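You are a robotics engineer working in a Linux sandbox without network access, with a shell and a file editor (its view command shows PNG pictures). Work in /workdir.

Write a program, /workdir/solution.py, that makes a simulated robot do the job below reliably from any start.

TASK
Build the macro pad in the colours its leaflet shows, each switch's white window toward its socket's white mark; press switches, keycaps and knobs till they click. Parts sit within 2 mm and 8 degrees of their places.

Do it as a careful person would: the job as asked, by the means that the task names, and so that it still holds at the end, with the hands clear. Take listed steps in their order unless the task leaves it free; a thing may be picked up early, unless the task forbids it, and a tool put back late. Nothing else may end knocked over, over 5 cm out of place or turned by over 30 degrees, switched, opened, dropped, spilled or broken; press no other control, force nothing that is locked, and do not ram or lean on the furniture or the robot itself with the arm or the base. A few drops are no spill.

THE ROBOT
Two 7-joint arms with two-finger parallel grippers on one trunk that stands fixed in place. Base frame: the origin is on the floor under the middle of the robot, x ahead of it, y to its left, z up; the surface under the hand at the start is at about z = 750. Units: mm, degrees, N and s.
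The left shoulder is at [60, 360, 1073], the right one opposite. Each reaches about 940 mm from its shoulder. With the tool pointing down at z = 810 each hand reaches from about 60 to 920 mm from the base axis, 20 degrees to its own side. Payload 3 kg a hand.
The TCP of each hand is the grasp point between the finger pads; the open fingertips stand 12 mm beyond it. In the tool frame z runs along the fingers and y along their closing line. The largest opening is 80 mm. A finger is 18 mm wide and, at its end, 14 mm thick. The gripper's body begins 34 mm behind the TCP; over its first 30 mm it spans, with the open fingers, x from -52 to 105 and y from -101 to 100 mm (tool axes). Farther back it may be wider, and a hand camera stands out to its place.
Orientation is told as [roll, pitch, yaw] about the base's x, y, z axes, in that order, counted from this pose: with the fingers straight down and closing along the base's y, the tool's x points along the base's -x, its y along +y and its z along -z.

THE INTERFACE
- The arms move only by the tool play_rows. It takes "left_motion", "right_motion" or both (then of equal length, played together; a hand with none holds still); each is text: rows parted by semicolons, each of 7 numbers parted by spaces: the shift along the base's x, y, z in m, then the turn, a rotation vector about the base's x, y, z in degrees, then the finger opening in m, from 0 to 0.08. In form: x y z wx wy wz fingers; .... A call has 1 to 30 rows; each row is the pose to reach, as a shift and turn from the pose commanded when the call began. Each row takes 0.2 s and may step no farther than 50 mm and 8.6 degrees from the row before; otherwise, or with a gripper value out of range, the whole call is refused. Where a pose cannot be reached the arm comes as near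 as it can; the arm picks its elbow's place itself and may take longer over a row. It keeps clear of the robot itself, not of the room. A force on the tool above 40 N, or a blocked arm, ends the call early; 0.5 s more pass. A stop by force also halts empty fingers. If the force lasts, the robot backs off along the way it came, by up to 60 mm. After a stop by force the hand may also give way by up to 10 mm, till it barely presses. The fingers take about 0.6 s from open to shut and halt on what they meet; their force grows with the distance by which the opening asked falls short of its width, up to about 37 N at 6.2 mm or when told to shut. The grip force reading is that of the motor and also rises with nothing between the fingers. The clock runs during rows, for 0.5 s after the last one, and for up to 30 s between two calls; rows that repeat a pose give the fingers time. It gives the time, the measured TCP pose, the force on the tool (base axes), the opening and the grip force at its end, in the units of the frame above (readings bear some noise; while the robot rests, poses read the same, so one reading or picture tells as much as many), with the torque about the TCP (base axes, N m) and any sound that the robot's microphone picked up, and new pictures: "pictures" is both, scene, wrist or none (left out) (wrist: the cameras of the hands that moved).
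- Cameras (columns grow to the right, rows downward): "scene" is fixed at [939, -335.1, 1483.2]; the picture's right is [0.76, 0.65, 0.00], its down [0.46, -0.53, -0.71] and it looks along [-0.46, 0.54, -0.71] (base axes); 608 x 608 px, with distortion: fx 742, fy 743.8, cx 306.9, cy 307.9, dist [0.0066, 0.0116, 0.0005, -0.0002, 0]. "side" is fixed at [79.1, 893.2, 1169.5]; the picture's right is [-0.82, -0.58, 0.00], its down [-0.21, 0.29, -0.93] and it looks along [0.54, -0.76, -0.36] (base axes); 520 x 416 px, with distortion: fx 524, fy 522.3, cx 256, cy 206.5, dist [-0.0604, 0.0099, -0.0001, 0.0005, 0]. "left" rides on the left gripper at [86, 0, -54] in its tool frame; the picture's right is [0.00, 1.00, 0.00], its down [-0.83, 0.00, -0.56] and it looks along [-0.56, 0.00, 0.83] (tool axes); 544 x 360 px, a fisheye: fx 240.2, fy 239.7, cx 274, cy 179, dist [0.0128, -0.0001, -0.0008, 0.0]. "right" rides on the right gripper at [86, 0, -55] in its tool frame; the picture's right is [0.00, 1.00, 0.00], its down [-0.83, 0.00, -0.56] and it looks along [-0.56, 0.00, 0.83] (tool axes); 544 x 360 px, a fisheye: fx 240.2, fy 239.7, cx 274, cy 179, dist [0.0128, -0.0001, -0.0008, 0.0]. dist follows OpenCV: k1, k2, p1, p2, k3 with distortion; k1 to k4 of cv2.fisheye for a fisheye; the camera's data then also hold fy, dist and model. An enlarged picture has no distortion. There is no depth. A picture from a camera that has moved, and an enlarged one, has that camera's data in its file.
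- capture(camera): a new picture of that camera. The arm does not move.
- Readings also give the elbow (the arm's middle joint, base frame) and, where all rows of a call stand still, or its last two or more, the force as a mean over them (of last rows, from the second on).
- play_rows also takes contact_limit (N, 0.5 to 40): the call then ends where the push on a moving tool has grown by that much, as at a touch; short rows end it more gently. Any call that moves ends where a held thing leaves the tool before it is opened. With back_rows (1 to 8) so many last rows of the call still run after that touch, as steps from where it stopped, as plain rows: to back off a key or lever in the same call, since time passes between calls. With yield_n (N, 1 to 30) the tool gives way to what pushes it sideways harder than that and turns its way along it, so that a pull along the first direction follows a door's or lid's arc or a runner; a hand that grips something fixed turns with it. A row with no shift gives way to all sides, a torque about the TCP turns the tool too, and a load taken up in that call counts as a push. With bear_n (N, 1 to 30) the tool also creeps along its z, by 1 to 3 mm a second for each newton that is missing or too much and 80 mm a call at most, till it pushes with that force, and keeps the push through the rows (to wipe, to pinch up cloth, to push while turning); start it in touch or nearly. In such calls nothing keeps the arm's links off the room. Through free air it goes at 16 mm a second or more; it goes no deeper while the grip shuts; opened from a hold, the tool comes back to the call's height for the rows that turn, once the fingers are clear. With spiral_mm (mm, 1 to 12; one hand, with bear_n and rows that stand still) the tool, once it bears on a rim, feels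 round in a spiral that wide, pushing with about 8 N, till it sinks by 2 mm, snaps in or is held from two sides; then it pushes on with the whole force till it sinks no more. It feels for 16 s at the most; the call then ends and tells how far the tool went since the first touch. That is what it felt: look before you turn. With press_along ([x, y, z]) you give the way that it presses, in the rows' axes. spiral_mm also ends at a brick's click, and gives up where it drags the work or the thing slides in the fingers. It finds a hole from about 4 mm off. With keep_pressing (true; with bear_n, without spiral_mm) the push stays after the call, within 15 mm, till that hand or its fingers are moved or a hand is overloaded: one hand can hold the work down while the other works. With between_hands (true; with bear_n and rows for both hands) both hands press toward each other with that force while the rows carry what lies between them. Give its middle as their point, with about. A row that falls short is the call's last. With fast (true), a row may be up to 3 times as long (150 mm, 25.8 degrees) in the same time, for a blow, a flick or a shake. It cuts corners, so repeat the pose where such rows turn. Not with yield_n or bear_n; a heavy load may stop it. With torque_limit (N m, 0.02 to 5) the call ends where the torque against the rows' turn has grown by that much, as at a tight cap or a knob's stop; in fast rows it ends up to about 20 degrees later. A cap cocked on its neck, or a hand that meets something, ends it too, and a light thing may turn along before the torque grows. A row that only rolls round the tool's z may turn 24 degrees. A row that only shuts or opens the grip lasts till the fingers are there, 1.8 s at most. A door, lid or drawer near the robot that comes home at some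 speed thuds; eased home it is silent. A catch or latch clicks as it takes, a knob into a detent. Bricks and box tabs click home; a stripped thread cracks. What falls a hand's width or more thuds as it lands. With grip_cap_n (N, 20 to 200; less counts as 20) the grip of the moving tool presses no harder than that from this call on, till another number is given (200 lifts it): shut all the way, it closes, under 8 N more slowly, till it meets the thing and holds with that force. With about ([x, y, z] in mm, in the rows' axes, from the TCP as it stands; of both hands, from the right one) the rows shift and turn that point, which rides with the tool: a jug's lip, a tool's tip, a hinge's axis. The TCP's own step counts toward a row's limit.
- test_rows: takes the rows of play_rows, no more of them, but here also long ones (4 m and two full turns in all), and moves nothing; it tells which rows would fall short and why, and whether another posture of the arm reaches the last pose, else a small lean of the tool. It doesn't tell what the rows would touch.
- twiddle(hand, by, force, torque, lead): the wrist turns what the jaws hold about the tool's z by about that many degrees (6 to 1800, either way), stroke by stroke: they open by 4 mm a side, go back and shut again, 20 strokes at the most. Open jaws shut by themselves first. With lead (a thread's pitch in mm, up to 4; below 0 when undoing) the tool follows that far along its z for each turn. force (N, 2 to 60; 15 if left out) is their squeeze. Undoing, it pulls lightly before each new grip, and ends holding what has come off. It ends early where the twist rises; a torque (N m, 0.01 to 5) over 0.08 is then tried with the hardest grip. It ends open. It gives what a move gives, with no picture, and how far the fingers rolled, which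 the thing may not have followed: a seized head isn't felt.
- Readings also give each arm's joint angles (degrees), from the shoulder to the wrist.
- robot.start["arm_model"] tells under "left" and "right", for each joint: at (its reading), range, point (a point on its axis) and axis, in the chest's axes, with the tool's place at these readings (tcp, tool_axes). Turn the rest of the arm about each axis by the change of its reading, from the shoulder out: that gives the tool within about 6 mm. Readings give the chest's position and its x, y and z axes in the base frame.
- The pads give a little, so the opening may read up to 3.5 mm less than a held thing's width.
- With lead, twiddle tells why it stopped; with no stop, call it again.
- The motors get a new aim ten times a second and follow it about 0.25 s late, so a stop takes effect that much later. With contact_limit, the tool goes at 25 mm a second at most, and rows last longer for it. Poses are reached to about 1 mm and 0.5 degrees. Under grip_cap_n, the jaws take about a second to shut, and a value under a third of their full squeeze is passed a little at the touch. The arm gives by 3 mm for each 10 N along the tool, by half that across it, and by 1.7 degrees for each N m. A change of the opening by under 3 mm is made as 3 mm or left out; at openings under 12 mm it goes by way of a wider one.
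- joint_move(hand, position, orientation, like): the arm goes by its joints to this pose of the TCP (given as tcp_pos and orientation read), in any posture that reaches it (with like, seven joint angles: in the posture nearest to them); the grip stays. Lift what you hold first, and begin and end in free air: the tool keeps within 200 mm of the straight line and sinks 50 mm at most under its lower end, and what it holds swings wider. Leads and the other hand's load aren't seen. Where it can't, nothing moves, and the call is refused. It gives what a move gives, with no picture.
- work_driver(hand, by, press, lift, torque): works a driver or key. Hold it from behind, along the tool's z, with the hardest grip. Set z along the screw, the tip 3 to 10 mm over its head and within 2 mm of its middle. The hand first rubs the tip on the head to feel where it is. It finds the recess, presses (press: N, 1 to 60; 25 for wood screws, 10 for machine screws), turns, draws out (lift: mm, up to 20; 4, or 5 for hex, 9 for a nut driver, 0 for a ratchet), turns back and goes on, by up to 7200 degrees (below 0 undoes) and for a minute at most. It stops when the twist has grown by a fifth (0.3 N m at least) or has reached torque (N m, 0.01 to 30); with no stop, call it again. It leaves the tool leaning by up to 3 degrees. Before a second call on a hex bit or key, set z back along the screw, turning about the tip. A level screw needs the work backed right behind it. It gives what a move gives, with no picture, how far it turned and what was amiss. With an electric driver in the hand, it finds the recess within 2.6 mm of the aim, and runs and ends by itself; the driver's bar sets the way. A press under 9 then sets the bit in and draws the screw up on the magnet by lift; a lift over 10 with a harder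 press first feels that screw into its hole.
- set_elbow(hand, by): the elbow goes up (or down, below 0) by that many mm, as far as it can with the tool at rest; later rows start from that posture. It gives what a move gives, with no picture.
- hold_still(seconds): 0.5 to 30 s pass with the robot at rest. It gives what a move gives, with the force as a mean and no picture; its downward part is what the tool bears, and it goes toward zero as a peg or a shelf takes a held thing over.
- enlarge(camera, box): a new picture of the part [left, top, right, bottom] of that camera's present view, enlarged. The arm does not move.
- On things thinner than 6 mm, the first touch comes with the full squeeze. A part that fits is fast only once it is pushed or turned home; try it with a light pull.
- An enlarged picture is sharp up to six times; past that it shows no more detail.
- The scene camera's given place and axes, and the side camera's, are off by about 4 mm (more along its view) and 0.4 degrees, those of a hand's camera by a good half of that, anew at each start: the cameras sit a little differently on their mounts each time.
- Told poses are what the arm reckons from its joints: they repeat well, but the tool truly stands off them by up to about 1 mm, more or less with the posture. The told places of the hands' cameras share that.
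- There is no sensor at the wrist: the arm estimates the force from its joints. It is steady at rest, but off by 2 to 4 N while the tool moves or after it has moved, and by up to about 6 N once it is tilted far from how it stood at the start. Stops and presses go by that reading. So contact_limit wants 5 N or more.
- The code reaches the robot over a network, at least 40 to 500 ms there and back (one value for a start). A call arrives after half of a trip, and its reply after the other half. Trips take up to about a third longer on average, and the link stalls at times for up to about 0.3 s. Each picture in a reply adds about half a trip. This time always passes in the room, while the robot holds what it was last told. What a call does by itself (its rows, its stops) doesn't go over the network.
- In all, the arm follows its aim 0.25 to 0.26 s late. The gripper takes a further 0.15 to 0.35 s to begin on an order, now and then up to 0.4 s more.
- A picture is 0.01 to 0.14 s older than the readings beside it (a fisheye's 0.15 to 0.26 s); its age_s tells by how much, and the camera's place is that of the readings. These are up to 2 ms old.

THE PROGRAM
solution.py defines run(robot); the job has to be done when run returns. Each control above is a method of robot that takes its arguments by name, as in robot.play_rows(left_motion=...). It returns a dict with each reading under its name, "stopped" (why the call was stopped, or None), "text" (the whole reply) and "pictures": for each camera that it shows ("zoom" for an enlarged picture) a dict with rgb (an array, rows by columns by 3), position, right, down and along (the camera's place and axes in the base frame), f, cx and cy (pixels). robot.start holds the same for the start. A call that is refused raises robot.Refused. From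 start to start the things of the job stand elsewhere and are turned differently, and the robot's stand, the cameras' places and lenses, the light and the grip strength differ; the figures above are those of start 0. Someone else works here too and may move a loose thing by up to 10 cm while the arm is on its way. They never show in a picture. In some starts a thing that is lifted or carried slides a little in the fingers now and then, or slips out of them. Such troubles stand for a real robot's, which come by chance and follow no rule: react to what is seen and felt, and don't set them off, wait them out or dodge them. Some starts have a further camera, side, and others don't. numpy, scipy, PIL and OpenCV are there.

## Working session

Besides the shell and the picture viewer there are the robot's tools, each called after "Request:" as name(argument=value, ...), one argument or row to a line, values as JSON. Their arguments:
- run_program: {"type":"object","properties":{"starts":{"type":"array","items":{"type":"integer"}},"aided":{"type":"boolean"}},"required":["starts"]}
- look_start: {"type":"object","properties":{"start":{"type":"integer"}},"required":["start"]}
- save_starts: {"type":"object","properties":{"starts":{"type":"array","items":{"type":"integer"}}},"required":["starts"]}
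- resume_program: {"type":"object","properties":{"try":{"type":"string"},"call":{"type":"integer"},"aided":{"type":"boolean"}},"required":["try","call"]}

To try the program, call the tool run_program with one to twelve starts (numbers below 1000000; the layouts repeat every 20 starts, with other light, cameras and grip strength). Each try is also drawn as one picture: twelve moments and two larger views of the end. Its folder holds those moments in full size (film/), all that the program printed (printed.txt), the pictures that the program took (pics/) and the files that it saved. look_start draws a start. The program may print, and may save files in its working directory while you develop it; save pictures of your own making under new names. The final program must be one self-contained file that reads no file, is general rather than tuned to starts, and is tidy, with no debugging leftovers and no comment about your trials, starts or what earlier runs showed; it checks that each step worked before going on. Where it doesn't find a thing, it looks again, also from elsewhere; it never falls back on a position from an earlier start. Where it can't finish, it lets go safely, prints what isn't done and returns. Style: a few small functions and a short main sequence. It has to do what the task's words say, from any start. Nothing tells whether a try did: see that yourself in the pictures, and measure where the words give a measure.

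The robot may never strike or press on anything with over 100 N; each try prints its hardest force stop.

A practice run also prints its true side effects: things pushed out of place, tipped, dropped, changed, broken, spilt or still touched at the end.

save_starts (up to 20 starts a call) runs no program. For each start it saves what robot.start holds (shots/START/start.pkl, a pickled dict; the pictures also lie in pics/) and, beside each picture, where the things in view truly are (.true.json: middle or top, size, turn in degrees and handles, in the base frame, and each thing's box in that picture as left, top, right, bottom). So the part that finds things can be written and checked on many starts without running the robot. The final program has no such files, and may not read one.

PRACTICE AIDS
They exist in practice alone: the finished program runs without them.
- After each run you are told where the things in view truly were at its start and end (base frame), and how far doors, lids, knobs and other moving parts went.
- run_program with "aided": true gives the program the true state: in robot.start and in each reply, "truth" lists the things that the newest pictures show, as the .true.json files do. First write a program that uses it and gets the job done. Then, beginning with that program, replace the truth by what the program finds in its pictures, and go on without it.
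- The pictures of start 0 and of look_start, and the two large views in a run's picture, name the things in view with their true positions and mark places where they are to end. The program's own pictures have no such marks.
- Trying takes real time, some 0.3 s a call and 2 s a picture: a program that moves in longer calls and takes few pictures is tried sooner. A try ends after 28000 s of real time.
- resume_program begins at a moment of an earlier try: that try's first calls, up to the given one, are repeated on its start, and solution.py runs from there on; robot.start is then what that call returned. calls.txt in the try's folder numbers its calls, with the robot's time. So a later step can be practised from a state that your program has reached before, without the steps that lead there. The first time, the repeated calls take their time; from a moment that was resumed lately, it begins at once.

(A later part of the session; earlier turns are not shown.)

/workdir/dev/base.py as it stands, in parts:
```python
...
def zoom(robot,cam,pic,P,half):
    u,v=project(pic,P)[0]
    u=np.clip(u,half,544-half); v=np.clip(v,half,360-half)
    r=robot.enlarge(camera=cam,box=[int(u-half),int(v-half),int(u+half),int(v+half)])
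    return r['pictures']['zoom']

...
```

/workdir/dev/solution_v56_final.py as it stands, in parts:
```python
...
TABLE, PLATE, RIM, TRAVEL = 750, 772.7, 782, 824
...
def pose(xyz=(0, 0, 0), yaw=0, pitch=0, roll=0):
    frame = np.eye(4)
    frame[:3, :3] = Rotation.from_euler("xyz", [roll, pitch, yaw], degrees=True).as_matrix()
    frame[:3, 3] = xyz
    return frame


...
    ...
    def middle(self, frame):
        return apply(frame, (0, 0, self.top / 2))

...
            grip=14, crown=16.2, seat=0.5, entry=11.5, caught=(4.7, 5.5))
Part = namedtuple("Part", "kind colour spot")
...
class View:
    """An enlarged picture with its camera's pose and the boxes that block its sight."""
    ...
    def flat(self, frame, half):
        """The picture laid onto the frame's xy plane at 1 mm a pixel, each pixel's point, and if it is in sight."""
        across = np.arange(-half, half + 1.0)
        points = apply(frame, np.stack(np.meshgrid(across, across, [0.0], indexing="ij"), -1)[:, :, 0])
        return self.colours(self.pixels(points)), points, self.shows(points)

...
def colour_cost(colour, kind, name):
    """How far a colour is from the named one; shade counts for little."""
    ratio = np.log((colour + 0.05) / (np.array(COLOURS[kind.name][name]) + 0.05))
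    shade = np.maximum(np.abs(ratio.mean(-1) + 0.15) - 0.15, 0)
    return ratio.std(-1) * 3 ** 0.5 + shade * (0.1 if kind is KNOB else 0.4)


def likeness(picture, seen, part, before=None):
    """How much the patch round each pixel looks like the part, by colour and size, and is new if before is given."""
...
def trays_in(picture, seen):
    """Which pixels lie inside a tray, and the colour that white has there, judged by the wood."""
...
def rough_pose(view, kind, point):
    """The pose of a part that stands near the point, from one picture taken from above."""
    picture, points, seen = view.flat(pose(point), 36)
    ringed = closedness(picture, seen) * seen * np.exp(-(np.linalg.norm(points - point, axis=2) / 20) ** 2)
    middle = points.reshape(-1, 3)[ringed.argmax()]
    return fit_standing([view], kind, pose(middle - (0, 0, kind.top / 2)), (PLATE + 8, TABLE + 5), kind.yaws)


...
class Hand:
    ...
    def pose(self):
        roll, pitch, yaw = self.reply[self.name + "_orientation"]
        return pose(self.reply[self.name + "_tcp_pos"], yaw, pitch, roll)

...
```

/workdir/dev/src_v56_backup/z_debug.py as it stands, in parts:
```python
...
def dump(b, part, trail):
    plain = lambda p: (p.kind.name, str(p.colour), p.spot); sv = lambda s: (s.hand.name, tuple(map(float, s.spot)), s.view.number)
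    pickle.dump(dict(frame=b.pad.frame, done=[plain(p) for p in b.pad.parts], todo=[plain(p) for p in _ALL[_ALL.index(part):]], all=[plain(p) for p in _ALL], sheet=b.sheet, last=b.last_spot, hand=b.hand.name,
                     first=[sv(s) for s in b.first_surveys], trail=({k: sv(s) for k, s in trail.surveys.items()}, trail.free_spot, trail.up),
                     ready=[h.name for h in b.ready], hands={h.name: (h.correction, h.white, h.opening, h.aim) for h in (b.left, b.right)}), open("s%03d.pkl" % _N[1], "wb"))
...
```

```bash
cd /workdir/dev && python endv.py 046; cp m.png e1.png; cp m2.png e2.png; cat > odd.py <<'E'
import cv2,glob,json,sys,numpy as np
# odd.py size cols RUN_startN:a:b ...
z,cols=int(sys.argv[1]),int(sys.argv[2]); out=[]
for arg in sys.argv[3:]:
    s,a,b=arg.split(':'); fs=sorted(glob.glob(f'/workdir/runs/{s}/pics/*zoom.png'),key=lambda f:int(f.split('/')[-1].split('_')[0]))
    for f in fs[int(a):int(b)]:
        im=cv2.imread(f); k=z/max(im.shape[:2]); im=cv2.resize(im,None,fx=k,fy=k,interpolation=cv2.INTER_AREA)
        t=np.zeros((z,z,3),np.uint8); t[:im.shape[0],:im.shape[1]]=im[:z,:z]; cv2.putText(t,f"{s[-3:]}:{f.split('/')[-1].split('_')[0]}",(3,14),0,.45,(0,255,255)); out.append(t)
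out+=[np.zeros((z,z,3),np.uint8)]*(-len(out)%cols)
cv2.imwrite('m.png',np.vstack([np.hstack(out[i:i+cols]) for i in range(0,len(out),cols)]))
E
python odd.py 220 7 046_start251:110:138
```

```text
244 S.........SSSSSS....SS....SS....SS....SS....SS....SS....SS....SS....SS....SS....SS....SS....SS....SS....SS....SS....SS....
245 S.....SSSSSS....SS....SS....SS....SS....SS....SS....SS....SS....SS....SS....SS....SS....SS....SS....SS....SS....SS....
246 S.........SSSSSS....SS....SS....SS....SS....SS....SS....SS....SS....SS....SS....SS....SS....SS....SS....SS....SS....SS....
247 S.........SSSSSS....SS....SSSS....SS....SSSS....SSSS....SSSS....SS....SSS...SSSSS............S....SSSSS....SS....SS....SS....SS....SSSS....SSSS....SS....SS....SS....SS....SS....SS....SS....SS....SS........SS....
248 S.........SSSSSS....SS....SS....SS....SS....SS....SS....SS....SSSS....SS....SS....SS....SS....SS....SS....SS....SS....SS....SS....
249 S.........SSSSSS....SS..SSS...SSSSS......SSSS...SSSS......SS....SS....SS....SS....SS....SS....SS....SS....SS....SS....SS....SS....SS....SS....SS....SS....
250 S.........SSSSSS....SS....SS....SS....SS....SS....SS....SS....SS....SS....SS....SS....SS....SS....SS....SS....SS....SS....
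251 S.........SSSSSS....SS....SS....SS....SS....SS....SS....SS....SS..S....SS....SS....SS....SS....SS....SS....SS....SSSSSSSSS............SSSSSSSS............
252 S.........SSSSSS....SS....SS....SS....SS....SS....SS....SS....SS....SS....SS....SS....SS.....S....SS....SS....SS....SS....SS....
253 S.........SSSSSS....SS....SS....SS....SS....SS....SS....SS....SS....SS....SS....SS....SS....SS....SS....SS....SS....SS....
254 S.........SSSSSSS....SS....SS....SS....SS....SS....SS....SS....SS....SS....SS....SS....SS....SS....SS....SS..SSS....SS....SS....
255 S.........SSSSSS....SS....SS....SS....SS....SS....SS....SS....SS....SS....SS....SS....SS....SS....SS....SS....SS....SS....
```

View /workdir/dev/m.png

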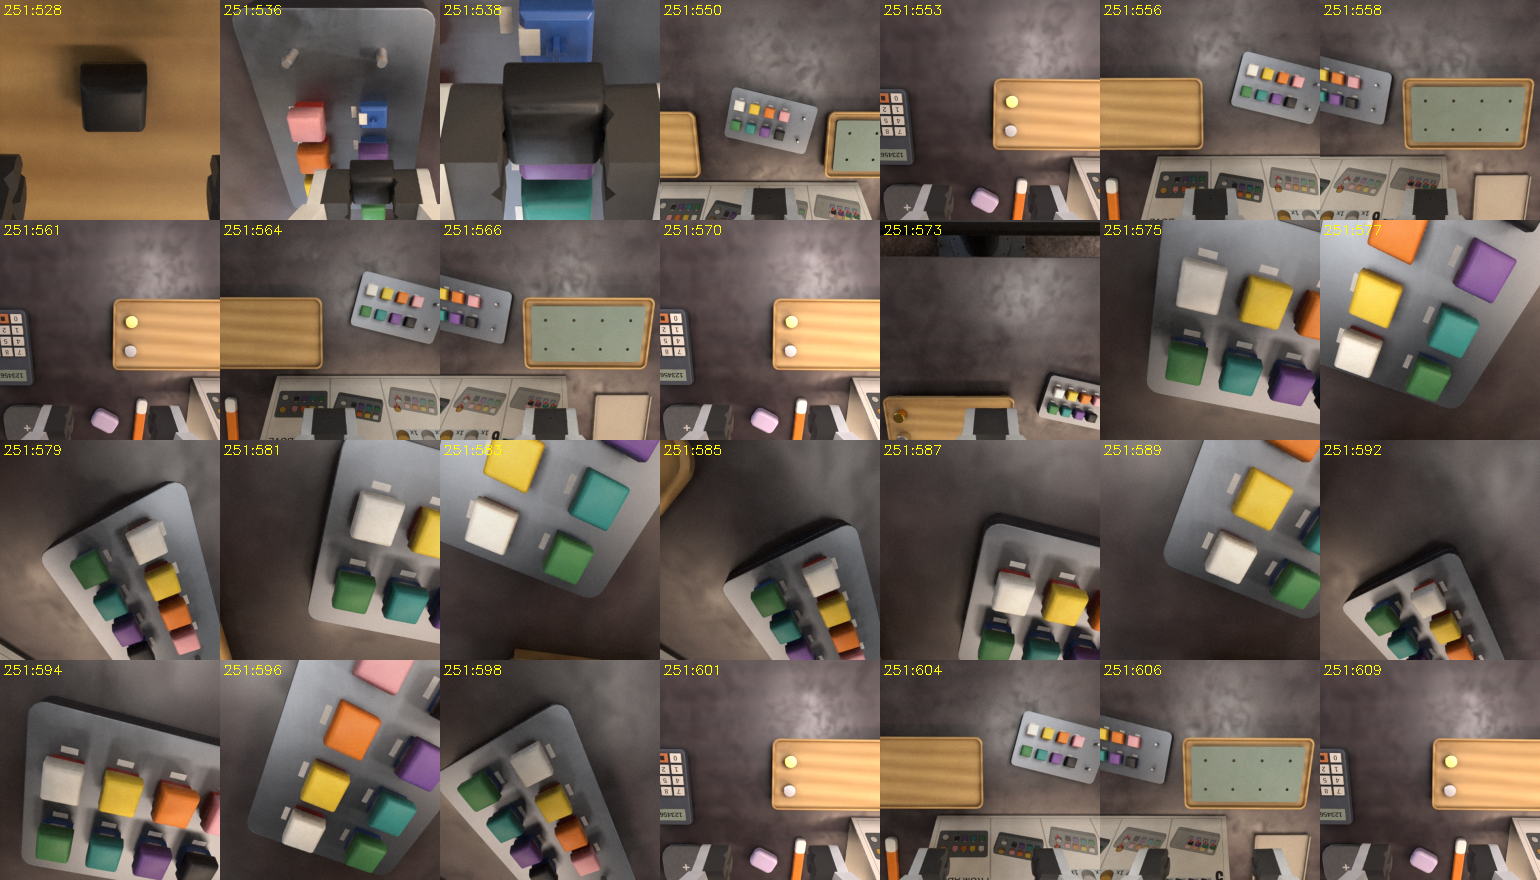

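```bash
cd /workdir/dev && cat > t_gold.py <<'E'
import json,glob,sys,re,pickle,numpy as np,cv2
exec(open('solution_v56_final.py').read())
np.set_printoptions(suppress=True,precision=2)
def load(f):
    j=json.load(open(f[:-3]+'json')); j['rgb']=cv2.imread(f)[...,::-1]; return View(j,np.eye(4),[])
out=[]; tiles=[]
for d in sorted(glob.glob('../runs/0[234]*_start*')):
    fs=sorted(glob.glob(d+'/pics/*zoom.png'),key=lambda f:int(f.split('/')[-1].split('_')[0]))
    if len(fs)<110: continue
    pat=''.join('S' if json.load(open(f[:-3]+'json'))['position'][2]>1050 else '.' for f in fs)
    if not pat.endswith('.SS....SS....') or 'is built' not in open(d+'/printed.txt').read(): continue
    for name,i in (('gold',-11),('silver',-5)):
        s,g=load(fs[i]),load(fs[i+1]); pt=g.pose[:3,3]+(86-45,0,-110); f,q=rough_pose(g,KNOB,pt)
        p,pts,seen=s.flat(pose((pt[0]-20,pt[1]+40,PLATE+13)),200); white=trays_in(p,seen)[1]
        pic,_,seen=s.flat(pose(pt),30); sc=likeness(pic/white,seen,Part(KNOB,name,0))[24:37,24:37].max(); cs=pic[26:35,26:35].mean((0,1))
        cg=g.flat(pose(KNOB.middle(f)),7)[0].mean((0,1)); out.append((d[8:],name,sc,cs,cg,white,q,fs[i],fs[i+1],pt))
pickle.dump(out,open('gold.pkl','wb'))
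for name in ('gold','silver'):
    L=[o for o in out if o[1]==name]; print(name,len(L),'survey',np.sort([o[2] for o in L])[:12],'q',np.sort([o[6] for o in L])[:6])
    C=lambda o:[float(colour_cost(o[4]/o[5],KNOB,n)) for n in ('gold','silver')]
    for o in sorted(L,key=lambda o:-C(o)[name=='silver'])[:6]: print('  ',o[0],o[4].round(),o[5].round(),np.array(C(o)))
    for o in sorted(L,key=lambda o:o[2])[:4]: print('  S',o[0],round(o[2],2),o[3].round(),o[5].round())
    print('  brightest glance',[o[4].round() for o in sorted(L,key=lambda o:-o[4].sum())[:4]])
E
python t_gold.py; python - <<'E'
import cv2
im=cv2.imread('/workdir/runs/046_start251/pics/553_zoom.png')[...,::-1]; k=im.shape[0]/220; print(im.shape,[im[int(y*k)-3:int(y*k)+3,int(x*k)-3:int(x*k)+3].mean((0,1)).round() for x,y in ((132,102),(131,131),(170,115))])
E
```

```text
gold 21 survey [0.51 0.56 0.61 0.63 0.68 0.69 0.7  0.7  0.73 0.75 0.75 0.76] q [0.62 0.69 0.71 0.71 0.71 0.72]
   039_start242 [140. 106.  45.] [268. 269. 277.] [0.18 0.67]
   046_start249 [147. 114.  47.] [257. 267. 266.] [0.17 0.67]
   046_start245 [70. 51. 17.] [220. 217. 218.] [0.16 0.78]
   046_start253 [124.  93.  37.] [245. 248. 250.] [0.15 0.7 ]
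   046_start248 [114.  89.  35.] [239. 255. 257.] [0.15 0.71]
   039_start235 [129.  91.  32.] [323. 322. 315.] [0.14 0.75]
  S 039_start242 0.51 [115.  86.  35.] [268. 269. 277.]
  S 046_start253 0.56 [99. 74. 27.] [245. 248. 250.]
  S 046_start248 0.61 [97. 76. 28.] [239. 255. 257.]
  S 046_start249 0.63 [121.  92.  35.] [257. 267. 266.]
  brightest glance [array([147., 114.,  47.], dtype=float32), array([140., 106.,  45.], dtype=float32), array([126.,  92.,  37.], dtype=float32), array([124.,  93.,  37.], dtype=float32)]
silver 21 survey [0.78 0.78 0.79 0.81 0.81 0.82 0.82 0.83 0.84 0.85 0.85 0.86] q [0.62 0.78 0.78 0.78 0.78 0.79]
   039_start237 [75. 69. 68.] [204. 198. 198.] [0.87 0.06]
   046_start252 [102.  95.  92.] [303. 308. 327.] [0.81 0.05]
   039_start234 [61. 54. 51.] [192. 187. 187.] [0.83 0.05]
   046_start254 [92. 84. 76.] [262. 260. 257.] [0.81 0.04]
   039_start241 [90. 82. 74.] [210. 205. 189.] [0.86 0.04]
   039_start240 [93. 86. 79.] [232. 227. 215.] [0.85 0.04]
  S 039_start242 0.78 [146. 133. 127.] [304. 311. 335.]
  S 046_start253 0.78 [126. 117. 112.] [279. 292. 314.]
  S 039_start233 0.79 [126. 113. 100.] [283. 294. 288.]
  S 046_start254 0.81 [109.  97.  87.] [262. 260. 257.]
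  brightest glance [array([136., 136., 133.], dtype=float32), array([129., 127., 131.], dtype=float32), array([118., 118., 117.], dtype=float32), array([120., 109.,  99.], dtype=float32)]
(544, 544, 3) [array([255., 255., 166.]), array([226., 209., 204.]), array([251., 192., 127.])]
```

```bash
cd /workdir/dev && md5sum ../solution.py solution_v56_final.py && wc -l src/*.py && cat src/a_head.py
```

```text
065d942ffaab9ac782feefcb6ee7ebe7  ../solution.py
065d942ffaab9ac782feefcb6ee7ebe7  solution_v56_final.py
  182 src/a_head.py
  378 src/b_see.py
  130 src/c_move.py
  490 src/d_job.py
   61 src/z_debug.py
 1241 total
"""Builds the macro pad as its leaflet shows. Lengths are in mm, angles in degrees, poses are 4x4 frames."""
from collections import namedtuple

import cv2
import numpy as np
from scipy.ndimage import gaussian_filter1d, maximum_filter
from scipy.optimize import linear_sum_assignment
from scipy.spatial.transform import Rotation

TABLE, PLATE, RIM, TRAVEL = 750, 772.7, 782, 824
FINGERTIP = 12
SOCKETS = [(x, y) for y in (18, -18) for x in (-60, -33, -6, 21)]
SHAFTS = [(58, 22), (58, -22)]
COLOURS = {
    "switch": dict(red=(1.11, 0.48, 0.40), blue=(0.52, 0.65, 0.94)),
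    "keycap": dict(white=(1.07, 1.03, 0.98), yellow=(1.01, 0.84, 0.30), orange=(0.95, 0.52, 0.24),
                   pink=(1.08, 0.81, 0.82), green=(0.33, 0.53, 0.33), teal=(0.39, 0.69, 0.67),
                   purple=(0.59, 0.43, 0.68), black=(0.30, 0.28, 0.27)),
    "knob": dict(gold=(0.71, 0.50, 0.17), silver=(0.64, 0.60, 0.56)),
}
WOOD = (0.76, 0.58, 0.37)
SEARCH_SPOTS = [(560, 110), (560, 390), (560, -170)]
FRONT_SPOT = (370, 50)
LEANS = (-33, 52)
UPRIGHT = np.cos(np.radians(8))
OUT_OF_RANGE = 2000


class Stuck(Exception):
    """The job cannot go on."""


# Geometry

def pose(xyz=(0, 0, 0), yaw=0, pitch=0, roll=0):
    frame = np.eye(4)
    frame[:3, :3] = Rotation.from_euler("xyz", [roll, pitch, yaw], degrees=True).as_matrix()
    frame[:3, 3] = xyz
    return frame


def raised(frame, height):
    return pose((0, 0, height)) @ frame


def apply(frame, points):
    return np.asarray(points, float) @ frame[:3, :3].T + frame[:3, 3]


def between(frame, other):
    return np.linalg.inv(frame) @ other


def yaw_of(frame):
    return np.degrees(np.arctan2(frame[1, 0], frame[0, 0]))


def lean_of(frame):
    """How far the frame's z axis leans toward +x."""
    return np.degrees(np.arctan2(frame[0, 2], frame[2, 2]))


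def wrap(angle, middle=0):
    return (angle - middle + 180) % 360 - 180 + middle


def nudged(frame, change):
    step = np.eye(4)
    step[:3, :3] = cv2.Rodrigues(np.radians(change[3:]))[0]
    step[:3, 3] = change[:3]
    return frame @ step


def box_corners(frame, half_x, half_y, low=0, high=0):
    return apply(frame, [[x, y, z] for x in (-half_x, half_x) for y in (-half_y, half_y) for z in (low, high)])


# Shapes. An edge is two points and a sign: 1 if dark inside, -1 if bright inside, 0 for any change of colour.

def ring(half, corner, z, steps=3):
    angles = np.radians([quarter + k * 90 / steps for quarter in (0, 90, 180, 270) for k in range(steps + 1)])
    signs = np.repeat([[1, 1], [-1, 1], [-1, -1], [1, -1]], steps + 1, axis=0)
    return np.c_[signs * (half - corner) + corner * np.c_[np.cos(angles), np.sin(angles)], np.full(len(angles), z)]


def pieces(a, b, count, sign=0):
    return [[*a + (b - a) * k / count, *a + (b - a) * (k + 1) / count, sign] for k in range(count)]


def rectangle(x, y, z, half_x, half_y, sign, count=1):
    corners = np.array([[1, 1, 0], [-1, 1, 0], [-1, -1, 0], [1, -1, 0], [1, 1, 0]]) * [half_x, half_y, 0] + [x, y, z]
    return [edge for a, b in zip(corners, corners[1:]) for edge in pieces(a, b, count, sign)]


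def outline(vertices, eye):
    """The edges of a convex body's silhouette as seen from eye."""
    rays = vertices - eye
    ahead = rays.mean(0) / np.linalg.norm(rays.mean(0))
    flat = rays @ np.linalg.svd(ahead[None])[2][1:].T / (rays @ ahead)[:, None]
    hull = vertices[cv2.convexHull(np.float32(flat * 1000), returnPoints=False).ravel()]
    return [edge for a, b in zip(hull, np.roll(hull, 1, axis=0))
            for edge in pieces(a, b, int(np.linalg.norm(np.cross(b - a, ahead)) / 3 + 0.6))]


def hidden(eye, points, low, high):
    """Which points a box hides from the eye."""
    rays = points - eye + 1e-9
    near, far = np.sort([(low - eye) / rays, (high - eye) / rays], axis=0)
    return near.max(-1) < np.minimum(far.min(-1), 1)


def circle(radius, z):
    points = ring(radius, radius, z, 6 if radius > 5 else 2)
    return [[*a, *b, 0] for a, b in zip(points, points[1:]) if np.linalg.norm(a - b) > 1]


def solid(*rings):
    return np.vstack([ring(half, corner, z, 6 if corner > 5 else 2) for half, corner, z in rings])


def inner_box(vertices):
    return vertices.min(0) + 1, vertices.max(0) - 1


class Shape(namedtuple("Shape", "solids top_marks bottom_marks")):
    """Convex solids, and edges that show from above or from below."""

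    def edges(self, eye):
        marks = self.top_marks if eye[2] > 12 else self.bottom_marks if eye[2] < -12 else []
        edges = np.array([edge for vertices in self.solids for edge in outline(vertices, eye)] + marks)
        for vertices in self.solids:
            edges = edges[~hidden(eye, (edges[:, :3] + edges[:, 3:6]) / 2, *inner_box(vertices))]
        return edges


class Kind(namedtuple("Kind", "name standing lying yaws least turns grip crown seat entry caught")):
    """A kind of part: its shapes, the yaws to seek it at, the least share of its edges that must show, the turns it
    may be fitted with, and its heights.

    grip and crown are above its underside and seat is above the plate. Above the seat, entry is where it meets the
    rim, and caught is where it counts as in, at the first try and at the last.
    """

    @property
    def half(self):
        return self.standing.solids[0][:, 0].max()

    @property
    def top(self):
        return self.standing.solids[0][:, 2].max()

    @property
    def width(self):
        return 2 * self.half

    def middle(self, frame):
        return apply(frame, (0, 0, self.top / 2))

    def summit(self, frame):
        return apply(frame, self.standing.solids[0])[:, 2].max()

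    def block(self, frame):
        return frame, *inner_box(self.standing.solids[0])


HOUSING = solid((7.8, 0.5, 0), (7.8, 0.5, 5.2), (6.4, 0.5, 6.6))
BASE = solid((7, 0.3, 0), (7, 0.3, -3.6), (5.7, 0.3, -5))
STEM, POST = solid((2, 1.4, 6.6), (2, 1.4, 10.2)), solid((2, 2, -5), (2, 2, -8.3))
CAP = Shape([solid((8.8, 0.4, 0.3), (8.7, 0.4, 8.4), (8.25, 0.4, 9.45), (7.2, 0.4, 9.9))], [],
            rectangle(0, 0, 0.3, 2.5, 2.5, 0, 2))
DIAL = Shape([solid((10.5, 10.5, 0), (11, 11, 0.5), (11, 11, 15.2), (10, 10, 16.2))], circle(10, 16.2),
             circle(10.5, 0) + circle(3.2, 0))
WINDOW = rectangle(0, 5.75, 6.6, 4, 2.3, -1, 2)
SWITCH = Kind("switch", Shape([HOUSING], WINDOW, []), Shape([HOUSING, BASE, STEM, POST], [], []),
              yaws=range(0, 360, 15), least=0.68, turns=(0,), grip=10.5, crown=10, seat=0.3, entry=5, caught=(2.3, 4))
KEYCAP = Kind("keycap", CAP, CAP, yaws=range(0, 90, 15), least=0.63, turns=(0, 180),
              grip=13.5, crown=9.9, seat=6.8, entry=4, caught=(2.3, 3))
KNOB = Kind("knob", DIAL, DIAL, yaws=(0,), least=0.58, turns=(0, 180),
            grip=14, crown=16.2, seat=0.5, entry=11.5, caught=(4.7, 5.5))
Part = namedtuple("Part", "kind colour spot")
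Survey = namedtuple("Survey", "hand spot view")
Sighting = namedtuple("Sighting", "survey point in_tray")
```

```bash
cd /workdir/dev && cat src/b_see.py
```

```text
# Seeing

def camera_pose(picture):
    frame = np.eye(4)
    frame[:3] = np.array([picture[key] for key in ("right", "down", "along", "position")]).T
    return frame


class View:
    """An enlarged picture with its camera's pose and the boxes that block its sight."""

    def __init__(self, picture, correction, blocks):
        self.rgb = picture["rgb"].astype(np.float32)
        self.focal, self.centre = picture["f"], np.array([picture["cx"], picture["cy"]])
        self.told = camera_pose(picture)
        self.pose, self.blocks = self.told @ correction, blocks

    def pixels(self, points, camera=None):
        local = apply(np.linalg.inv(self.pose if camera is None else camera), points)
        return self.centre + self.focal * local[..., :2] / np.maximum(local[..., 2:], 1)

    def colours(self, pixels):
        return cv2.remap(self.rgb, pixels.astype(np.float32), None, cv2.INTER_LINEAR, borderMode=cv2.BORDER_REPLICATE)

    def shows(self, points):
        pixels = self.pixels(points)
        seen = ((pixels > 2) & (pixels < np.array(self.rgb.shape[1::-1]) - 3)).all(-1)
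        for frame, low, high in self.blocks:
            seen &= ~hidden(between(frame, self.pose)[:3, 3], apply(np.linalg.inv(frame), points), low, high)
        return seen

    def flat(self, frame, half):
        """The picture laid onto the frame's xy plane at 1 mm a pixel, each pixel's point, and if it is in sight."""
        across = np.arange(-half, half + 1.0)
        points = apply(frame, np.stack(np.meshgrid(across, across, [0.0], indexing="ij"), -1)[:, :, 0])
        return self.colours(self.pixels(points)), points, self.shows(points)

    def at_height(self, point, height):
        eye = self.pose[:3, 3]
        return eye + (point - eye) * (height - eye[2]) / (point[2] - eye[2])


def find_edges(view, frame, edges, reach):
    """For each model edge in sight: its middle, the pixel where the picture has it, its normal, and if it was found."""
    edges = edges[view.shows(apply(frame, edges[:, :6].reshape(-1, 2, 3))).all(1)]
    if not len(edges):
        return np.zeros((0, 3)), np.zeros((0, 2)), np.zeros((0, 2)), np.zeros(0)
    ends = apply(frame, edges[:, :6].reshape(-1, 2, 3))
    pixels = view.pixels(ends)
    along = pixels[:, 1] - pixels[:, 0]
    normal = along[:, ::-1] * [-1, 1] / np.linalg.norm(along, axis=1, keepdims=True)
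    per_mm = view.focal / ((ends.mean(1) - view.pose[:3, 3]) @ view.pose[:3, 2])[:, None]
    offsets = np.linspace(-reach, reach, 41)
    line = pixels[:, :1] + np.linspace(0.15, 0.85, 12)[:, None] * along[:, None]
    grid = line[:, :, None] + offsets[:, None] * (normal * per_mm)[:, None, None]
    profiles = view.colours(grid.reshape(-1, 41, 2)).reshape(-1, 12, 41, 3).mean(1)
    blur = max(1.3, 2.4 / reach)
    slope = gaussian_filter1d(profiles, blur, axis=1, order=1, mode="nearest") * blur * 2.5
    strength = np.where(edges[:, 6:] == 0, np.linalg.norm(slope, axis=2), edges[:, 6:] * slope.mean(2))
    peaks = (strength[:, 1:-1] > strength[:, :-2]) & (strength[:, 1:-1] >= strength[:, 2:])
    best = (strength[:, 1:-1] * peaks * (1 - 0.6 * (offsets[1:-1] / reach) ** 2)).argmax(1) + 1
    before, top, after = (strength[np.arange(len(best)), best + k] for k in (-1, 0, 1))
    offset = offsets[best] + reach / 40 * (after - before) / np.maximum(2 * top - before - after, 1e-6)
    found = view.pixels(ends.mean(1)) + np.clip(offset, -reach, reach)[:, None] * normal * per_mm
    return (edges[:, :3] + edges[:, 3:6]) / 2, found, normal / per_mm, (top > 3) & (top >= before) & (top >= after)


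def fit(views, model, start, spread, reaches=(4, 2, 1, 0.6)):
    """Fits a model's edges to the views and returns its pose and the share of edges that agree.

    spread tells how far its shift and turn, and then those of the camera on its mount, may be off; 0 locks one.
    """
    spread = np.r_[spread, np.zeros(12 - len(spread))]
    free, change = spread > 0, np.zeros(12)
    cameras = [view.pose for view in views]

    def misfit(change):
        frame = nudged(start, change[:6])
        return np.concatenate([((view.pixels(apply(frame, points), nudged(camera, change[6:])) - found) * normal).sum(1)
                               for view, camera, (points, found, normal, _) in zip(views, cameras, hits)])

    for reach in reaches:
        frame = nudged(start, change[:6])
        hits = [find_edges(view, frame, model.edges(between(frame, view.pose)[:3, 3]), reach) for view in views]
        valid = np.concatenate([hit[3] for hit in hits])
        errors = misfit(change)
        slopes = np.array([misfit(change + 1e-3 * unit) - errors for unit in np.eye(12)[free]]).T / 1e-3
        step = np.zeros(free.sum())
        for width in reach * np.array([0.6, 0.4, 0.3, 0.2, 0.2, 0.2]):
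            weighted = slopes.T * valid / (1 + ((errors + slopes @ step) / width) ** 2) / 0.2 ** 2
            step = -np.linalg.solve(weighted @ slopes + np.diag(spread[free] ** -2.0),
                                    weighted @ errors + change[free] / spread[free] ** 2)
        change[free] += step
        for view, camera in zip(views, cameras):
            view.pose = nudged(camera, change[6:])
    agreeing = valid * np.exp(-0.5 * (misfit(change) / (0.4 * reaches[-1])) ** 2)
    return nudged(start, change[:6]), agreeing.sum() / (len(agreeing) + 1)


def best_of(fits):
    return max(fits, key=lambda result: result[1])


def contrast(view, frame, model):
    """How much the colours differ across the model's edges; a true outline has more of it than shading."""
    _, found, normal, _ = find_edges(view, frame, model.edges(between(frame, view.pose)[:3, 3]), 0.8)
    if not len(found):
        return 0
    across = 0.5 * normal / (normal ** 2).sum(1, keepdims=True)
    inner, outer = np.log(view.colours(np.array([found - across, found + across])) + 15)
    return np.minimum(np.linalg.norm(inner - outer, axis=1), 0.3).mean()


def log_slopes(picture):
    return np.gradient(cv2.GaussianBlur(np.log(picture + 15), None, 0.8), axis=(0, 1))


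def closedness(picture, seen):
    """How clearly each pixel is ringed by an outline of a part's size."""
    down, right = log_slopes(picture)
    sides = []
    for angle in np.arange(16) * np.pi / 8:
        spoke = np.zeros((29, 29), np.uint8)
        for radius in range(7, 14):
            spoke[14 + round(radius * np.cos(angle)), 14 + round(radius * np.sin(angle))] = 1
        slope = np.linalg.norm(down * np.cos(angle) + right * np.sin(angle), axis=2) * seen
        sides.append(cv2.dilate(slope, spoke, borderValue=0))
    return cv2.GaussianBlur(np.sort(sides, axis=0)[1:6].mean(0).astype(np.float32), None, 2)


def peaks_of(score, least):
    peaks = np.argwhere((score == maximum_filter(score, 15)) & (score > least))
    return sorted(map(tuple, peaks), key=lambda peak: -score[peak])


def patch_colour(picture, row, column, half=4):
    return np.median(picture[max(row - half, 0):row + half + 1, max(column - half, 0):column + half + 1], axis=(0, 1))


def colour_cost(colour, kind, name):
    """How far a colour is from the named one; shade counts for little."""
    ratio = np.log((colour + 0.05) / (np.array(COLOURS[kind.name][name]) + 0.05))
    shade = np.maximum(np.abs(ratio.mean(-1) + 0.15) - 0.15, 0)
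    return ratio.std(-1) * 3 ** 0.5 + shade * (0.1 if kind is KNOB else 0.4)


def likeness(picture, seen, part, before=None):
    """How much the patch round each pixel looks like the part, by colour and size, and is new if before is given."""
    costs = {name: colour_cost(picture, part.kind, name) for name in COLOURS[part.kind.name]}
    alike = np.exp(-(costs[part.colour] / 0.22) ** 2) * (costs[part.colour] == np.min(list(costs.values()), axis=0))
    if before is not None:
        ratio = np.log((picture + 0.08) / (before + 0.08)) * seen[..., None]
        change = np.linalg.norm(ratio - cv2.blur(ratio, (61, 61)), axis=2)
        alike = np.maximum(alike, 0.3) * cv2.erode(np.clip(change / 0.2 - 0.5, 0, 1), np.ones((3, 3)))
    ringed = np.minimum(closedness(picture * 180, seen) / 0.08, 1)
    return cv2.GaussianBlur(cv2.blur(alike * seen, (13, 13)) * ringed ** 2, None, 2)


class Pad:
    """The case with the parts that are in it so far."""

    def __init__(self):
        self.frame, self.parts = None, []

    def nominal(self):
        return raised(self.frame, PLATE - self.frame[2, 3])

    def place(self, part):
        return self.frame @ pose((*part.spot, part.kind.seat))

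    def blocks(self):
        return [part.kind.block(self.place(part)) for part in self.parts]

    def heights(self, points):
        """How high the case and what is on it stand at these points."""
        local = apply(np.linalg.inv(self.frame), points)[..., :2]
        heights = np.where((np.abs(local) < (80, 47.5)).all(-1), PLATE, TABLE)
        fitted = [(part.spot, part.kind.half, part.kind.seat + part.kind.top) for part in self.parts]
        for spot, half, top in [(spot, 3, 12) for spot in SHAFTS] + fitted:
            heights = np.where((np.abs(local - spot) < half).all(-1), PLATE + top, heights)
        return heights

    def explains(self, point):
        """Whether what looks like a loose part with its middle at the point belongs to the case or is fitted to it."""
        fitted = [part.kind.middle(self.place(part)) for part in self.parts]
        return point[2] < self.heights(point) - 7 or any(np.linalg.norm(middle - point) < 6 for middle in fitted)

    def edges(self, eye):
        edges = rectangle(0, 0, 0, 79.7, 47.2, 0, 8)
        edges = [edge for index, edge in enumerate(edges) if 0 < index % 8 < 7]
        for x, y in SOCKETS:
            edges += rectangle(x, y + 11.28, 0, 4.05, 1.48, -1)
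            if not any(part.spot == (x, y) for part in self.parts):
                edges += rectangle(x, y, 0, 7.47, 7.47, 1)
        for part in {part.spot: part for part in self.parts}.values():
            origin = np.array([*part.spot, part.kind.seat])
            edges += list(part.kind.standing.edges(eye - origin)[::3] + [*origin, *origin, 0])
        return np.array(edges)

    def guesses(self, view, middle):
        """The frames at which the grid of sockets best matches the picture."""
        picture, points, seen = view.flat(pose((*middle, PLATE + 5)), 200)
        ringed, guesses = np.minimum(closedness(picture, seen), 0.12), []
        for yaw in range(0, 360, 3):
            shifts = np.round(apply(pose(yaw=yaw), np.c_[SOCKETS, np.zeros(8)])[:, :2]).astype(int)
            score = sum(np.roll(ringed, -shift, axis=(0, 1)) for shift in shifts)
            guesses.append((pose((*points.reshape(-1, 3)[score.argmax(), :2], PLATE), yaw), score.max()))
        return [frame for frame, _ in sorted(guesses, key=lambda guess: -guess[1])[:16]]


def read_sheet(view, near):
    """Finds the leaflet's FROM ABOVE panel; returns the sheet's frame at its middle, or None."""
    facing = pose(near, -90) @ pose(roll=60)
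    picture, points, seen = view.flat(facing, 300)
    value = picture.max(2)
    paper = cv2.morphologyEx(cv2.GaussianBlur(value, None, 1), cv2.MORPH_CLOSE, np.ones((81, 81), np.uint8))
    dark = np.uint8((value < 0.62 * paper) & seen)
    for contour in cv2.findContours(dark, cv2.RETR_LIST, cv2.CHAIN_APPROX_NONE)[0]:
        top, left, height, width = cv2.boundingRect(contour)
        if 55 < width < 140 and abs(width / height - 1.69) < 0.12 and cv2.contourArea(contour) > 0.88 * width * height:
            eye, middle = view.pose[:3, 3], points[left:left + width, top:top + height].mean((0, 1))
            facing[:3, 3] = eye + (middle - eye) * 91 / width
            return facing
    return None


def printed_names(view, sheet, kind, spots):
    """The names of the colours that are printed at these spots of the sheet."""
    picture = view.flat(sheet, 220)[0]
    paper = patch_colour(picture, 220, 220 + 36)
    colours = [patch_colour(picture, 220 + round(u), 220 + round(v), 2) / paper for u, v in spots]
    names = list(COLOURS[kind.name])
    costs = np.array([[colour_cost(colour, kind, name) for name in names] for colour in colours])
    chosen = linear_sum_assignment(costs)
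    note("printed", kind.name, costs[chosen])  #D
    return [names[index] for index in chosen[1]] if costs[chosen].max() < 0.5 else []


def sheet_parts(view, sheet):
    """All parts in the order of the leaflet's steps."""
    rows = printed_names(view, sheet, SWITCH, [(-166, 190), (-66, 190)])
    parts = [Part(SWITCH, name, spot) for name, spot in zip(np.repeat(rows, 4), SOCKETS)]
    for kind, spots in ((KEYCAP, SOCKETS), (KNOB, SHAFTS)):
        names = printed_names(view, sheet, kind, np.array(spots) * 0.567)
        parts += [Part(kind, name, spot) for name, spot in zip(names, spots)]
    return parts


def wooden(picture):
    hue, saturation, _ = cv2.split(cv2.cvtColor(picture / 255, cv2.COLOR_RGB2HSV))
    return (hue > 18) & (hue < 50) & (saturation > 0.38)


def trays_in(picture, seen):
    """Which pixels lie inside a tray, and the colour that white has there, judged by the wood."""
    wood = cv2.morphologyEx(np.uint8(seen & wooden(picture)), cv2.MORPH_OPEN, np.ones((3, 3)))
    trays = np.zeros_like(wood)
    for contour in cv2.findContours(wood, cv2.RETR_EXTERNAL, cv2.CHAIN_APPROX_SIMPLE)[0]:
        if min(cv2.minAreaRect(contour)[1]) > 60:
            cv2.fillConvexPoly(trays, cv2.convexHull(contour), 1)
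    white = np.median(picture[wood & trays > 0], axis=0) / WOOD if trays.any() else None
    return cv2.erode(trays, np.ones((19, 19))), white


def edginess(view, frame, half):
    """Where the frame's xy plane shows sharp edges, at 1 mm a pixel; what is out of sight counts as one."""
    picture, _, seen = view.flat(frame, half)
    return np.float32((np.linalg.norm(log_slopes(picture), axis=(0, 3)) > 0.08) | ~seen)


def crowding(view, grasp, kind):
    """How much stands where the fingers would come down."""
    edges = edginess(view, pose((*grasp[:2, 3], grasp[2, 3] - 8), yaw_of(grasp)), 26)[17:36]
    width = 23 - round(kind.half)
    return max(edges[:, :width].mean(), edges[:, -width:].mean())


def relief(views, pad, middle):
    """Points round a fallen part, each as high as the case, a tray's rim or a neighbour in the tray stands there."""
    level = pose((*middle[:2], max(RIM, middle[2] + 2)))
    layers = [view.flat(level, 40) for view in views]
    points = layers[0][1]
    if middle[2] < PLATE:
        taken = [wooden(picture) | ~seen for picture, _, seen in layers]
    else:
        taken = [edginess(view, level, 40) > 0 for view in views] + [np.linalg.norm(points - middle, axis=2) > 13]
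    heights = pad.heights(points)
    points[..., 2] = np.where(np.all(taken, axis=0) & (heights == TABLE), level[2, 3], heights)
    return points.reshape(-1, 3)


def hollow(view, frame, kind):
    """Whether the top of a cap or knob at this pose shows the hole of an underside."""
    grey = view.flat(frame @ pose((0, 0, kind.top)), 6)[0].mean(2)
    around = min(side.mean() for side in (grey[5:8, :2], grey[5:8, -2:], grey[:2, 5:8], grey[-2:, 5:8]))
    return kind is not SWITCH and grey[5:8, 5:8].mean() < 0.83 * around


def coloured(view, white, frame, part, tolerance):
    """Whether what is at this pose has the part's colour."""
    colour = view.flat(pose(part.kind.middle(frame)), 7)[0].mean((0, 1)) / white
    least = min(colour_cost(colour, part.kind, name) for name in COLOURS[part.kind.name])
    return colour_cost(colour, part.kind, part.colour) < min(least + 0.08, tolerance)


def shows_top(view, white, frame, part):
    return coloured(view, white, frame, part, 0.4) and not hollow(view, frame, part.kind)


def fit_standing(views, kind, frame, heights, yaws=(0,)):
    """Fits an upright part that the first view shows at the frame, from each of these heights and yaws."""
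    middle = kind.middle(frame)
    starts = [pose(views[0].at_height(middle, height + kind.top / 2) - (0, 0, kind.top / 2), yaw_of(frame) + yaw)
              for height in heights for yaw in yaws]
    return best_of(fit(views, kind.standing, start, [4, 4, 6, 0, 0, 10 * (kind is not KNOB)]) for start in starts)


def rough_pose(view, kind, point):
    """The pose of a part that stands near the point, from one picture taken from above."""
    picture, points, seen = view.flat(pose(point), 36)
    ringed = closedness(picture, seen) * seen * np.exp(-(np.linalg.norm(points - point, axis=2) / 20) ** 2)
    middle = points.reshape(-1, 3)[ringed.argmax()]
    return fit_standing([view], kind, pose(middle - (0, 0, kind.top / 2)), (PLATE + 8, TABLE + 5), kind.yaws)


def middle_of(views, white, part, ray):
    """Where along a line of sight the views agree on something that looks like the part."""
    best = []
    for point in ray:
        layers = [view.flat(pose(point), 24) for view in views]
        points = layers[0][1]
        score = sum(likeness(picture / white, seen, part) for picture, _, seen in layers)
        score *= np.exp(-(np.linalg.norm(points - point, axis=2) / 10) ** 2)
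        best.append((points.reshape(-1, 3)[score.argmax()], score.max()))
    return best_of(best)[0]


def grain(views, point):
    """The yaw of the stripes round the point, such as the flutes of a knob on its side; None if there are none."""
    patch = pose(point) @ np.diag([0.3, 0.3, 1, 1])
    slopes = np.array([down + 1j * right for down, right in (log_slopes(view.flat(patch, 12)[0]) for view in views)])
    coherence = (slopes ** 2).mean() / ((abs(slopes) ** 2).mean() + 0.012 ** 2)
    return np.angle(coherence, deg=True) / 2 + 90 if abs(coherence) > 0.4 else None


def lying_pose(views, kind, middle):
    """The pose of a part that may lie any way up, and how well it fits."""
    spread = [4, 4, 4, 15, 15, 15 * (kind is not KNOB)]
    guesses = [pose(middle, yaw, tilt)
               for tilt in (0, 45, 90, 135, 180) for yaw in range(0, 360 if tilt % 180 else 90, 18)]
    axis = grain(views, middle) if kind is KNOB else None
    if axis is not None:
        spread = [4, 4, 4, 2, 10, 0]
        guesses = [pose(middle - (0, 0, depth), axis + turn, tilt) @ pose((0, aside, 0))
                   for depth in (3, 7) for turn in (0, 180) for tilt in (60, 90, 120) for aside in (-3, 0, 3)]
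    rough = sorted((fit(views, kind.lying, guess @ pose((0, 0, -kind.top / 2)), spread, (4, 2.5, 1.2))
                    for guess in guesses), key=lambda result: -result[1])
    return best_of(fit(views, kind.lying, start, spread, (2, 1, 0.6)) for start, _ in rough[:8])


def any_pose(views, white, part, ray, up):
    """The pose of a part that stands or lies on a line of sight, and how well it fits; up hints at its top's way."""
    kind = part.kind
    lying, quality = lying_pose(views, kind, middle_of(views, white, part, ray))
    level = pose(kind.middle(lying) - (0, 0, kind.top / 2), yaw_of(lying))
    level = fit_standing(views, kind, level, [level[2, 3]], kind.yaws)[0]
    standing, agreement = fit(views, kind.standing, level, [4, 4, 4, 10, 10, 10 * (kind is not KNOB)], (2, 1.5, 1, 0.6))
    flat = abs(lying[2, 2]) > 0.86
    if shows_top(views[0], white, standing, part) and (agreement > 0.56 or flat and agreement > quality - 0.1):
        return standing, agreement
    flipped = lying @ pose((0, 0, kind.top), pitch=180)
    if flat:
        wrong_way = shows_top(views[0], white, lying if lying[2, 2] > 0 else flipped, part) != (lying[2, 2] > 0)
    else:
        wrong_way = kind is not SWITCH and lying[:3, 2] @ up < -0.3
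    return flipped if wrong_way else lying, quality
```

```bash
cd /workdir/dev && cat src/c_move.py
```

```text
# Moving

class Hand:
    """One arm with its gripper and camera. Its frame has the base's axes when the fingers point down."""

    def __init__(self, robot, name):
        self.robot, self.name, self.side = robot, name, 1 if name == "left" else -1
        self.reply, self.lens = robot.start, robot.start["pictures"][name]
        self.aim, self.opening, self.clicked = self.pose, 80, False
        self.mount, self.correction = between(self.pose, camera_pose(self.lens)), np.eye(4)
        self.white = np.full(3, 200.0)

    @property
    def pose(self):
        roll, pitch, yaw = self.reply[self.name + "_orientation"]
        return pose(self.reply[self.name + "_tcp_pos"], yaw, pitch, roll)

    @property
    def gap(self):
        return self.reply[self.name + "_finger_gap"]

    @property
    def loaded(self):
        return self.opening == 0 and self.gap > 5

    def distance(self, point):
        return np.hypot(point[0] - 60, point[1] - 360 * self.side)

    def twist(self, frame):
        """How far the wrist stands from the middle of its range at this pose."""
        bearing = np.degrees(np.arctan2(frame[1, 3] - 360 * self.side, frame[0, 3] - 60))
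        return wrap(yaw_of(frame) - bearing + 45 * self.side)

    def move(self, target=None, opening=None, step=40, rest=1, **options):
        """One straight move; tells whether the hand arrived."""
        target = self.aim if target is None else target
        self.opening = self.opening if opening is None else opening
        shift = target[:3, 3] - self.aim[:3, 3]
        turn = Rotation.from_matrix(target[:3, :3] @ self.aim[:3, :3].T).as_rotvec(degrees=True)
        count = min(int(max(np.linalg.norm(shift) / step, np.linalg.norm(turn) / 8)) + 1, 30 - rest)
        shares = np.minimum(np.arange(1, count + rest + 1) / count, 1)
        rows = [[*share * shift / 1000, *share * turn, self.opening / 1000] for share in shares]
        motion = "; ".join(" ".join(f"{value:.6f}" for value in row) for row in rows)
        self.reply = self.robot.play_rows(**{self.name + "_motion": motion}, **options)
        self.clicked |= any(line.startswith("heard") and ("snap" in line or "click" in line)
                            for line in self.reply["text"].splitlines())
        arrived = not self.reply["stopped"] and np.linalg.norm((self.pose - target)[:3, 3]) < 2.5
        log_move(self, target, options)  #D
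        self.aim = target if arrived else self.pose
        return arrived

    def rise(self):
        if self.aim[2, 3] < TRAVEL - 1:
            self.move(raised(self.aim, TRAVEL - self.aim[2, 3]), step=20, rest=0)

    def travel(self, target, opening=None):
        """Goes to the target by a way that clears the trays and keeps within the wrist's range."""
        self.rise()
        above = raised(target, max(TRAVEL - target[2, 3], 0))
        swing = wrap(yaw_of(above) - yaw_of(self.aim), self.twist(above) - self.twist(self.aim))
        if abs(swing) > 150:
            self.move(pose((self.aim + above)[:3, 3] / 2, yaw_of(self.aim) + swing / 2), opening, rest=0)
        arrived = self.move(above, opening, rest=2)
        return arrived and (target[2, 3] >= TRAVEL or self.move(target, step=5, rest=2, contact_limit=10))

    def settle(self, target):
        """Takes out what is left between the hand and a target close by."""
        for _ in range(2):
            error = (target - self.pose)[:3, 3]
            if np.abs(error[:2]).max() < 0.35 and np.abs(target - self.pose)[:3, :3].max() < 0.015:
                break
            self.move(pose(self.aim[:3, 3] + error - target[:3, 3]) @ target, step=5)

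    def lower(self, height, force=7, step=2):
        """Goes straight down to this height or till it touches; returns how far above the height it ended."""
        self.move(raised(self.aim, height - self.pose[2, 3]), step=step, contact_limit=force)
        return self.pose[2, 3] - height

    def straddle(self, grasp, opening, height):
        """Comes down round a part from this height over the grasp; returns how far short of it the hand ended."""
        above = raised(grasp, height)
        if self.move(above, opening, step=5, rest=3, contact_limit=10):
            self.settle(above)
            self.lower(grasp[2, 3], step=3)
        miss = (self.pose - grasp)[:3, 3]
        note("BLOCKED", miss[2], miss[:2]) if miss[2] > 2 or np.linalg.norm(miss[:2]) > 2.5 else 0  #D
        return miss[2] if np.linalg.norm(miss[:2]) < 2.5 else height

    def holds(self, width, tolerance=1.3):
        return self.opening == 0 and abs(self.gap + 0.85 - width) < tolerance

    def grip(self, width, tolerance=1.3, force=200):
        """Shuts the fingers, and opens them again unless they hold something of this width."""
        self.move(opening=0, rest=2, grip_cap_n=force)
        if not self.holds(width, tolerance):
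            note("MISSED", self.gap, width)  #D
            self.release()
        return self.opening == 0

    def release(self):
        self.move(opening=self.gap + 5, rest=2)

    def set_down(self, target):
        """Lowers what the hand holds till it touches, near the target, and lets it go."""
        self.travel(raised(target, 16))
        self.lower(target[2, 3] - 6)
        self.release()

    def park(self):
        home = pose((420, 450 * self.side, 1020))
        if not np.allclose(self.aim, home):
            self.travel(home)

    def look(self, points, blocks=()):
        """An enlarged picture round the points."""
        local = apply(np.linalg.inv(self.pose @ self.mount @ self.correction), points)
        off_axis = np.linalg.norm(local[:, :2], axis=1, keepdims=True)
        angle = np.arctan2(off_axis, local[:, 2:])
        radius = angle if self.lens.get("model") == "fisheye" else np.tan(np.minimum(angle, 1.3))
        pixels = [self.lens["cx"], self.lens["cy"]] + self.lens["f"] * radius * local[:, :2] / off_axis
        size = np.array(self.lens["rgb"].shape[1::-1])
        low, high = np.clip(pixels.min(0), 0, size - 40), np.clip(pixels.max(0), 40, size)
        box = [int(value) for value in (*low, *np.maximum(high, low + 40))]
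        picture = self.robot.enlarge(camera=self.name, box=box)["pictures"]["zoom"]
        fingers = [(self.pose @ pose(yaw=yaw) @ pose((0, self.gap / 2, 0)), np.array(low), np.array(high))
                   for yaw in (0, 180) for low, high in (((-10, 1, -12.5), (10, 16, 16)), ((-13, 10, 8), (13, 45, 50)))]
        view = View(picture, self.correction, fingers + list(blocks)); keep(view, self); return view  #D
        return View(picture, self.correction, fingers + list(blocks))
```

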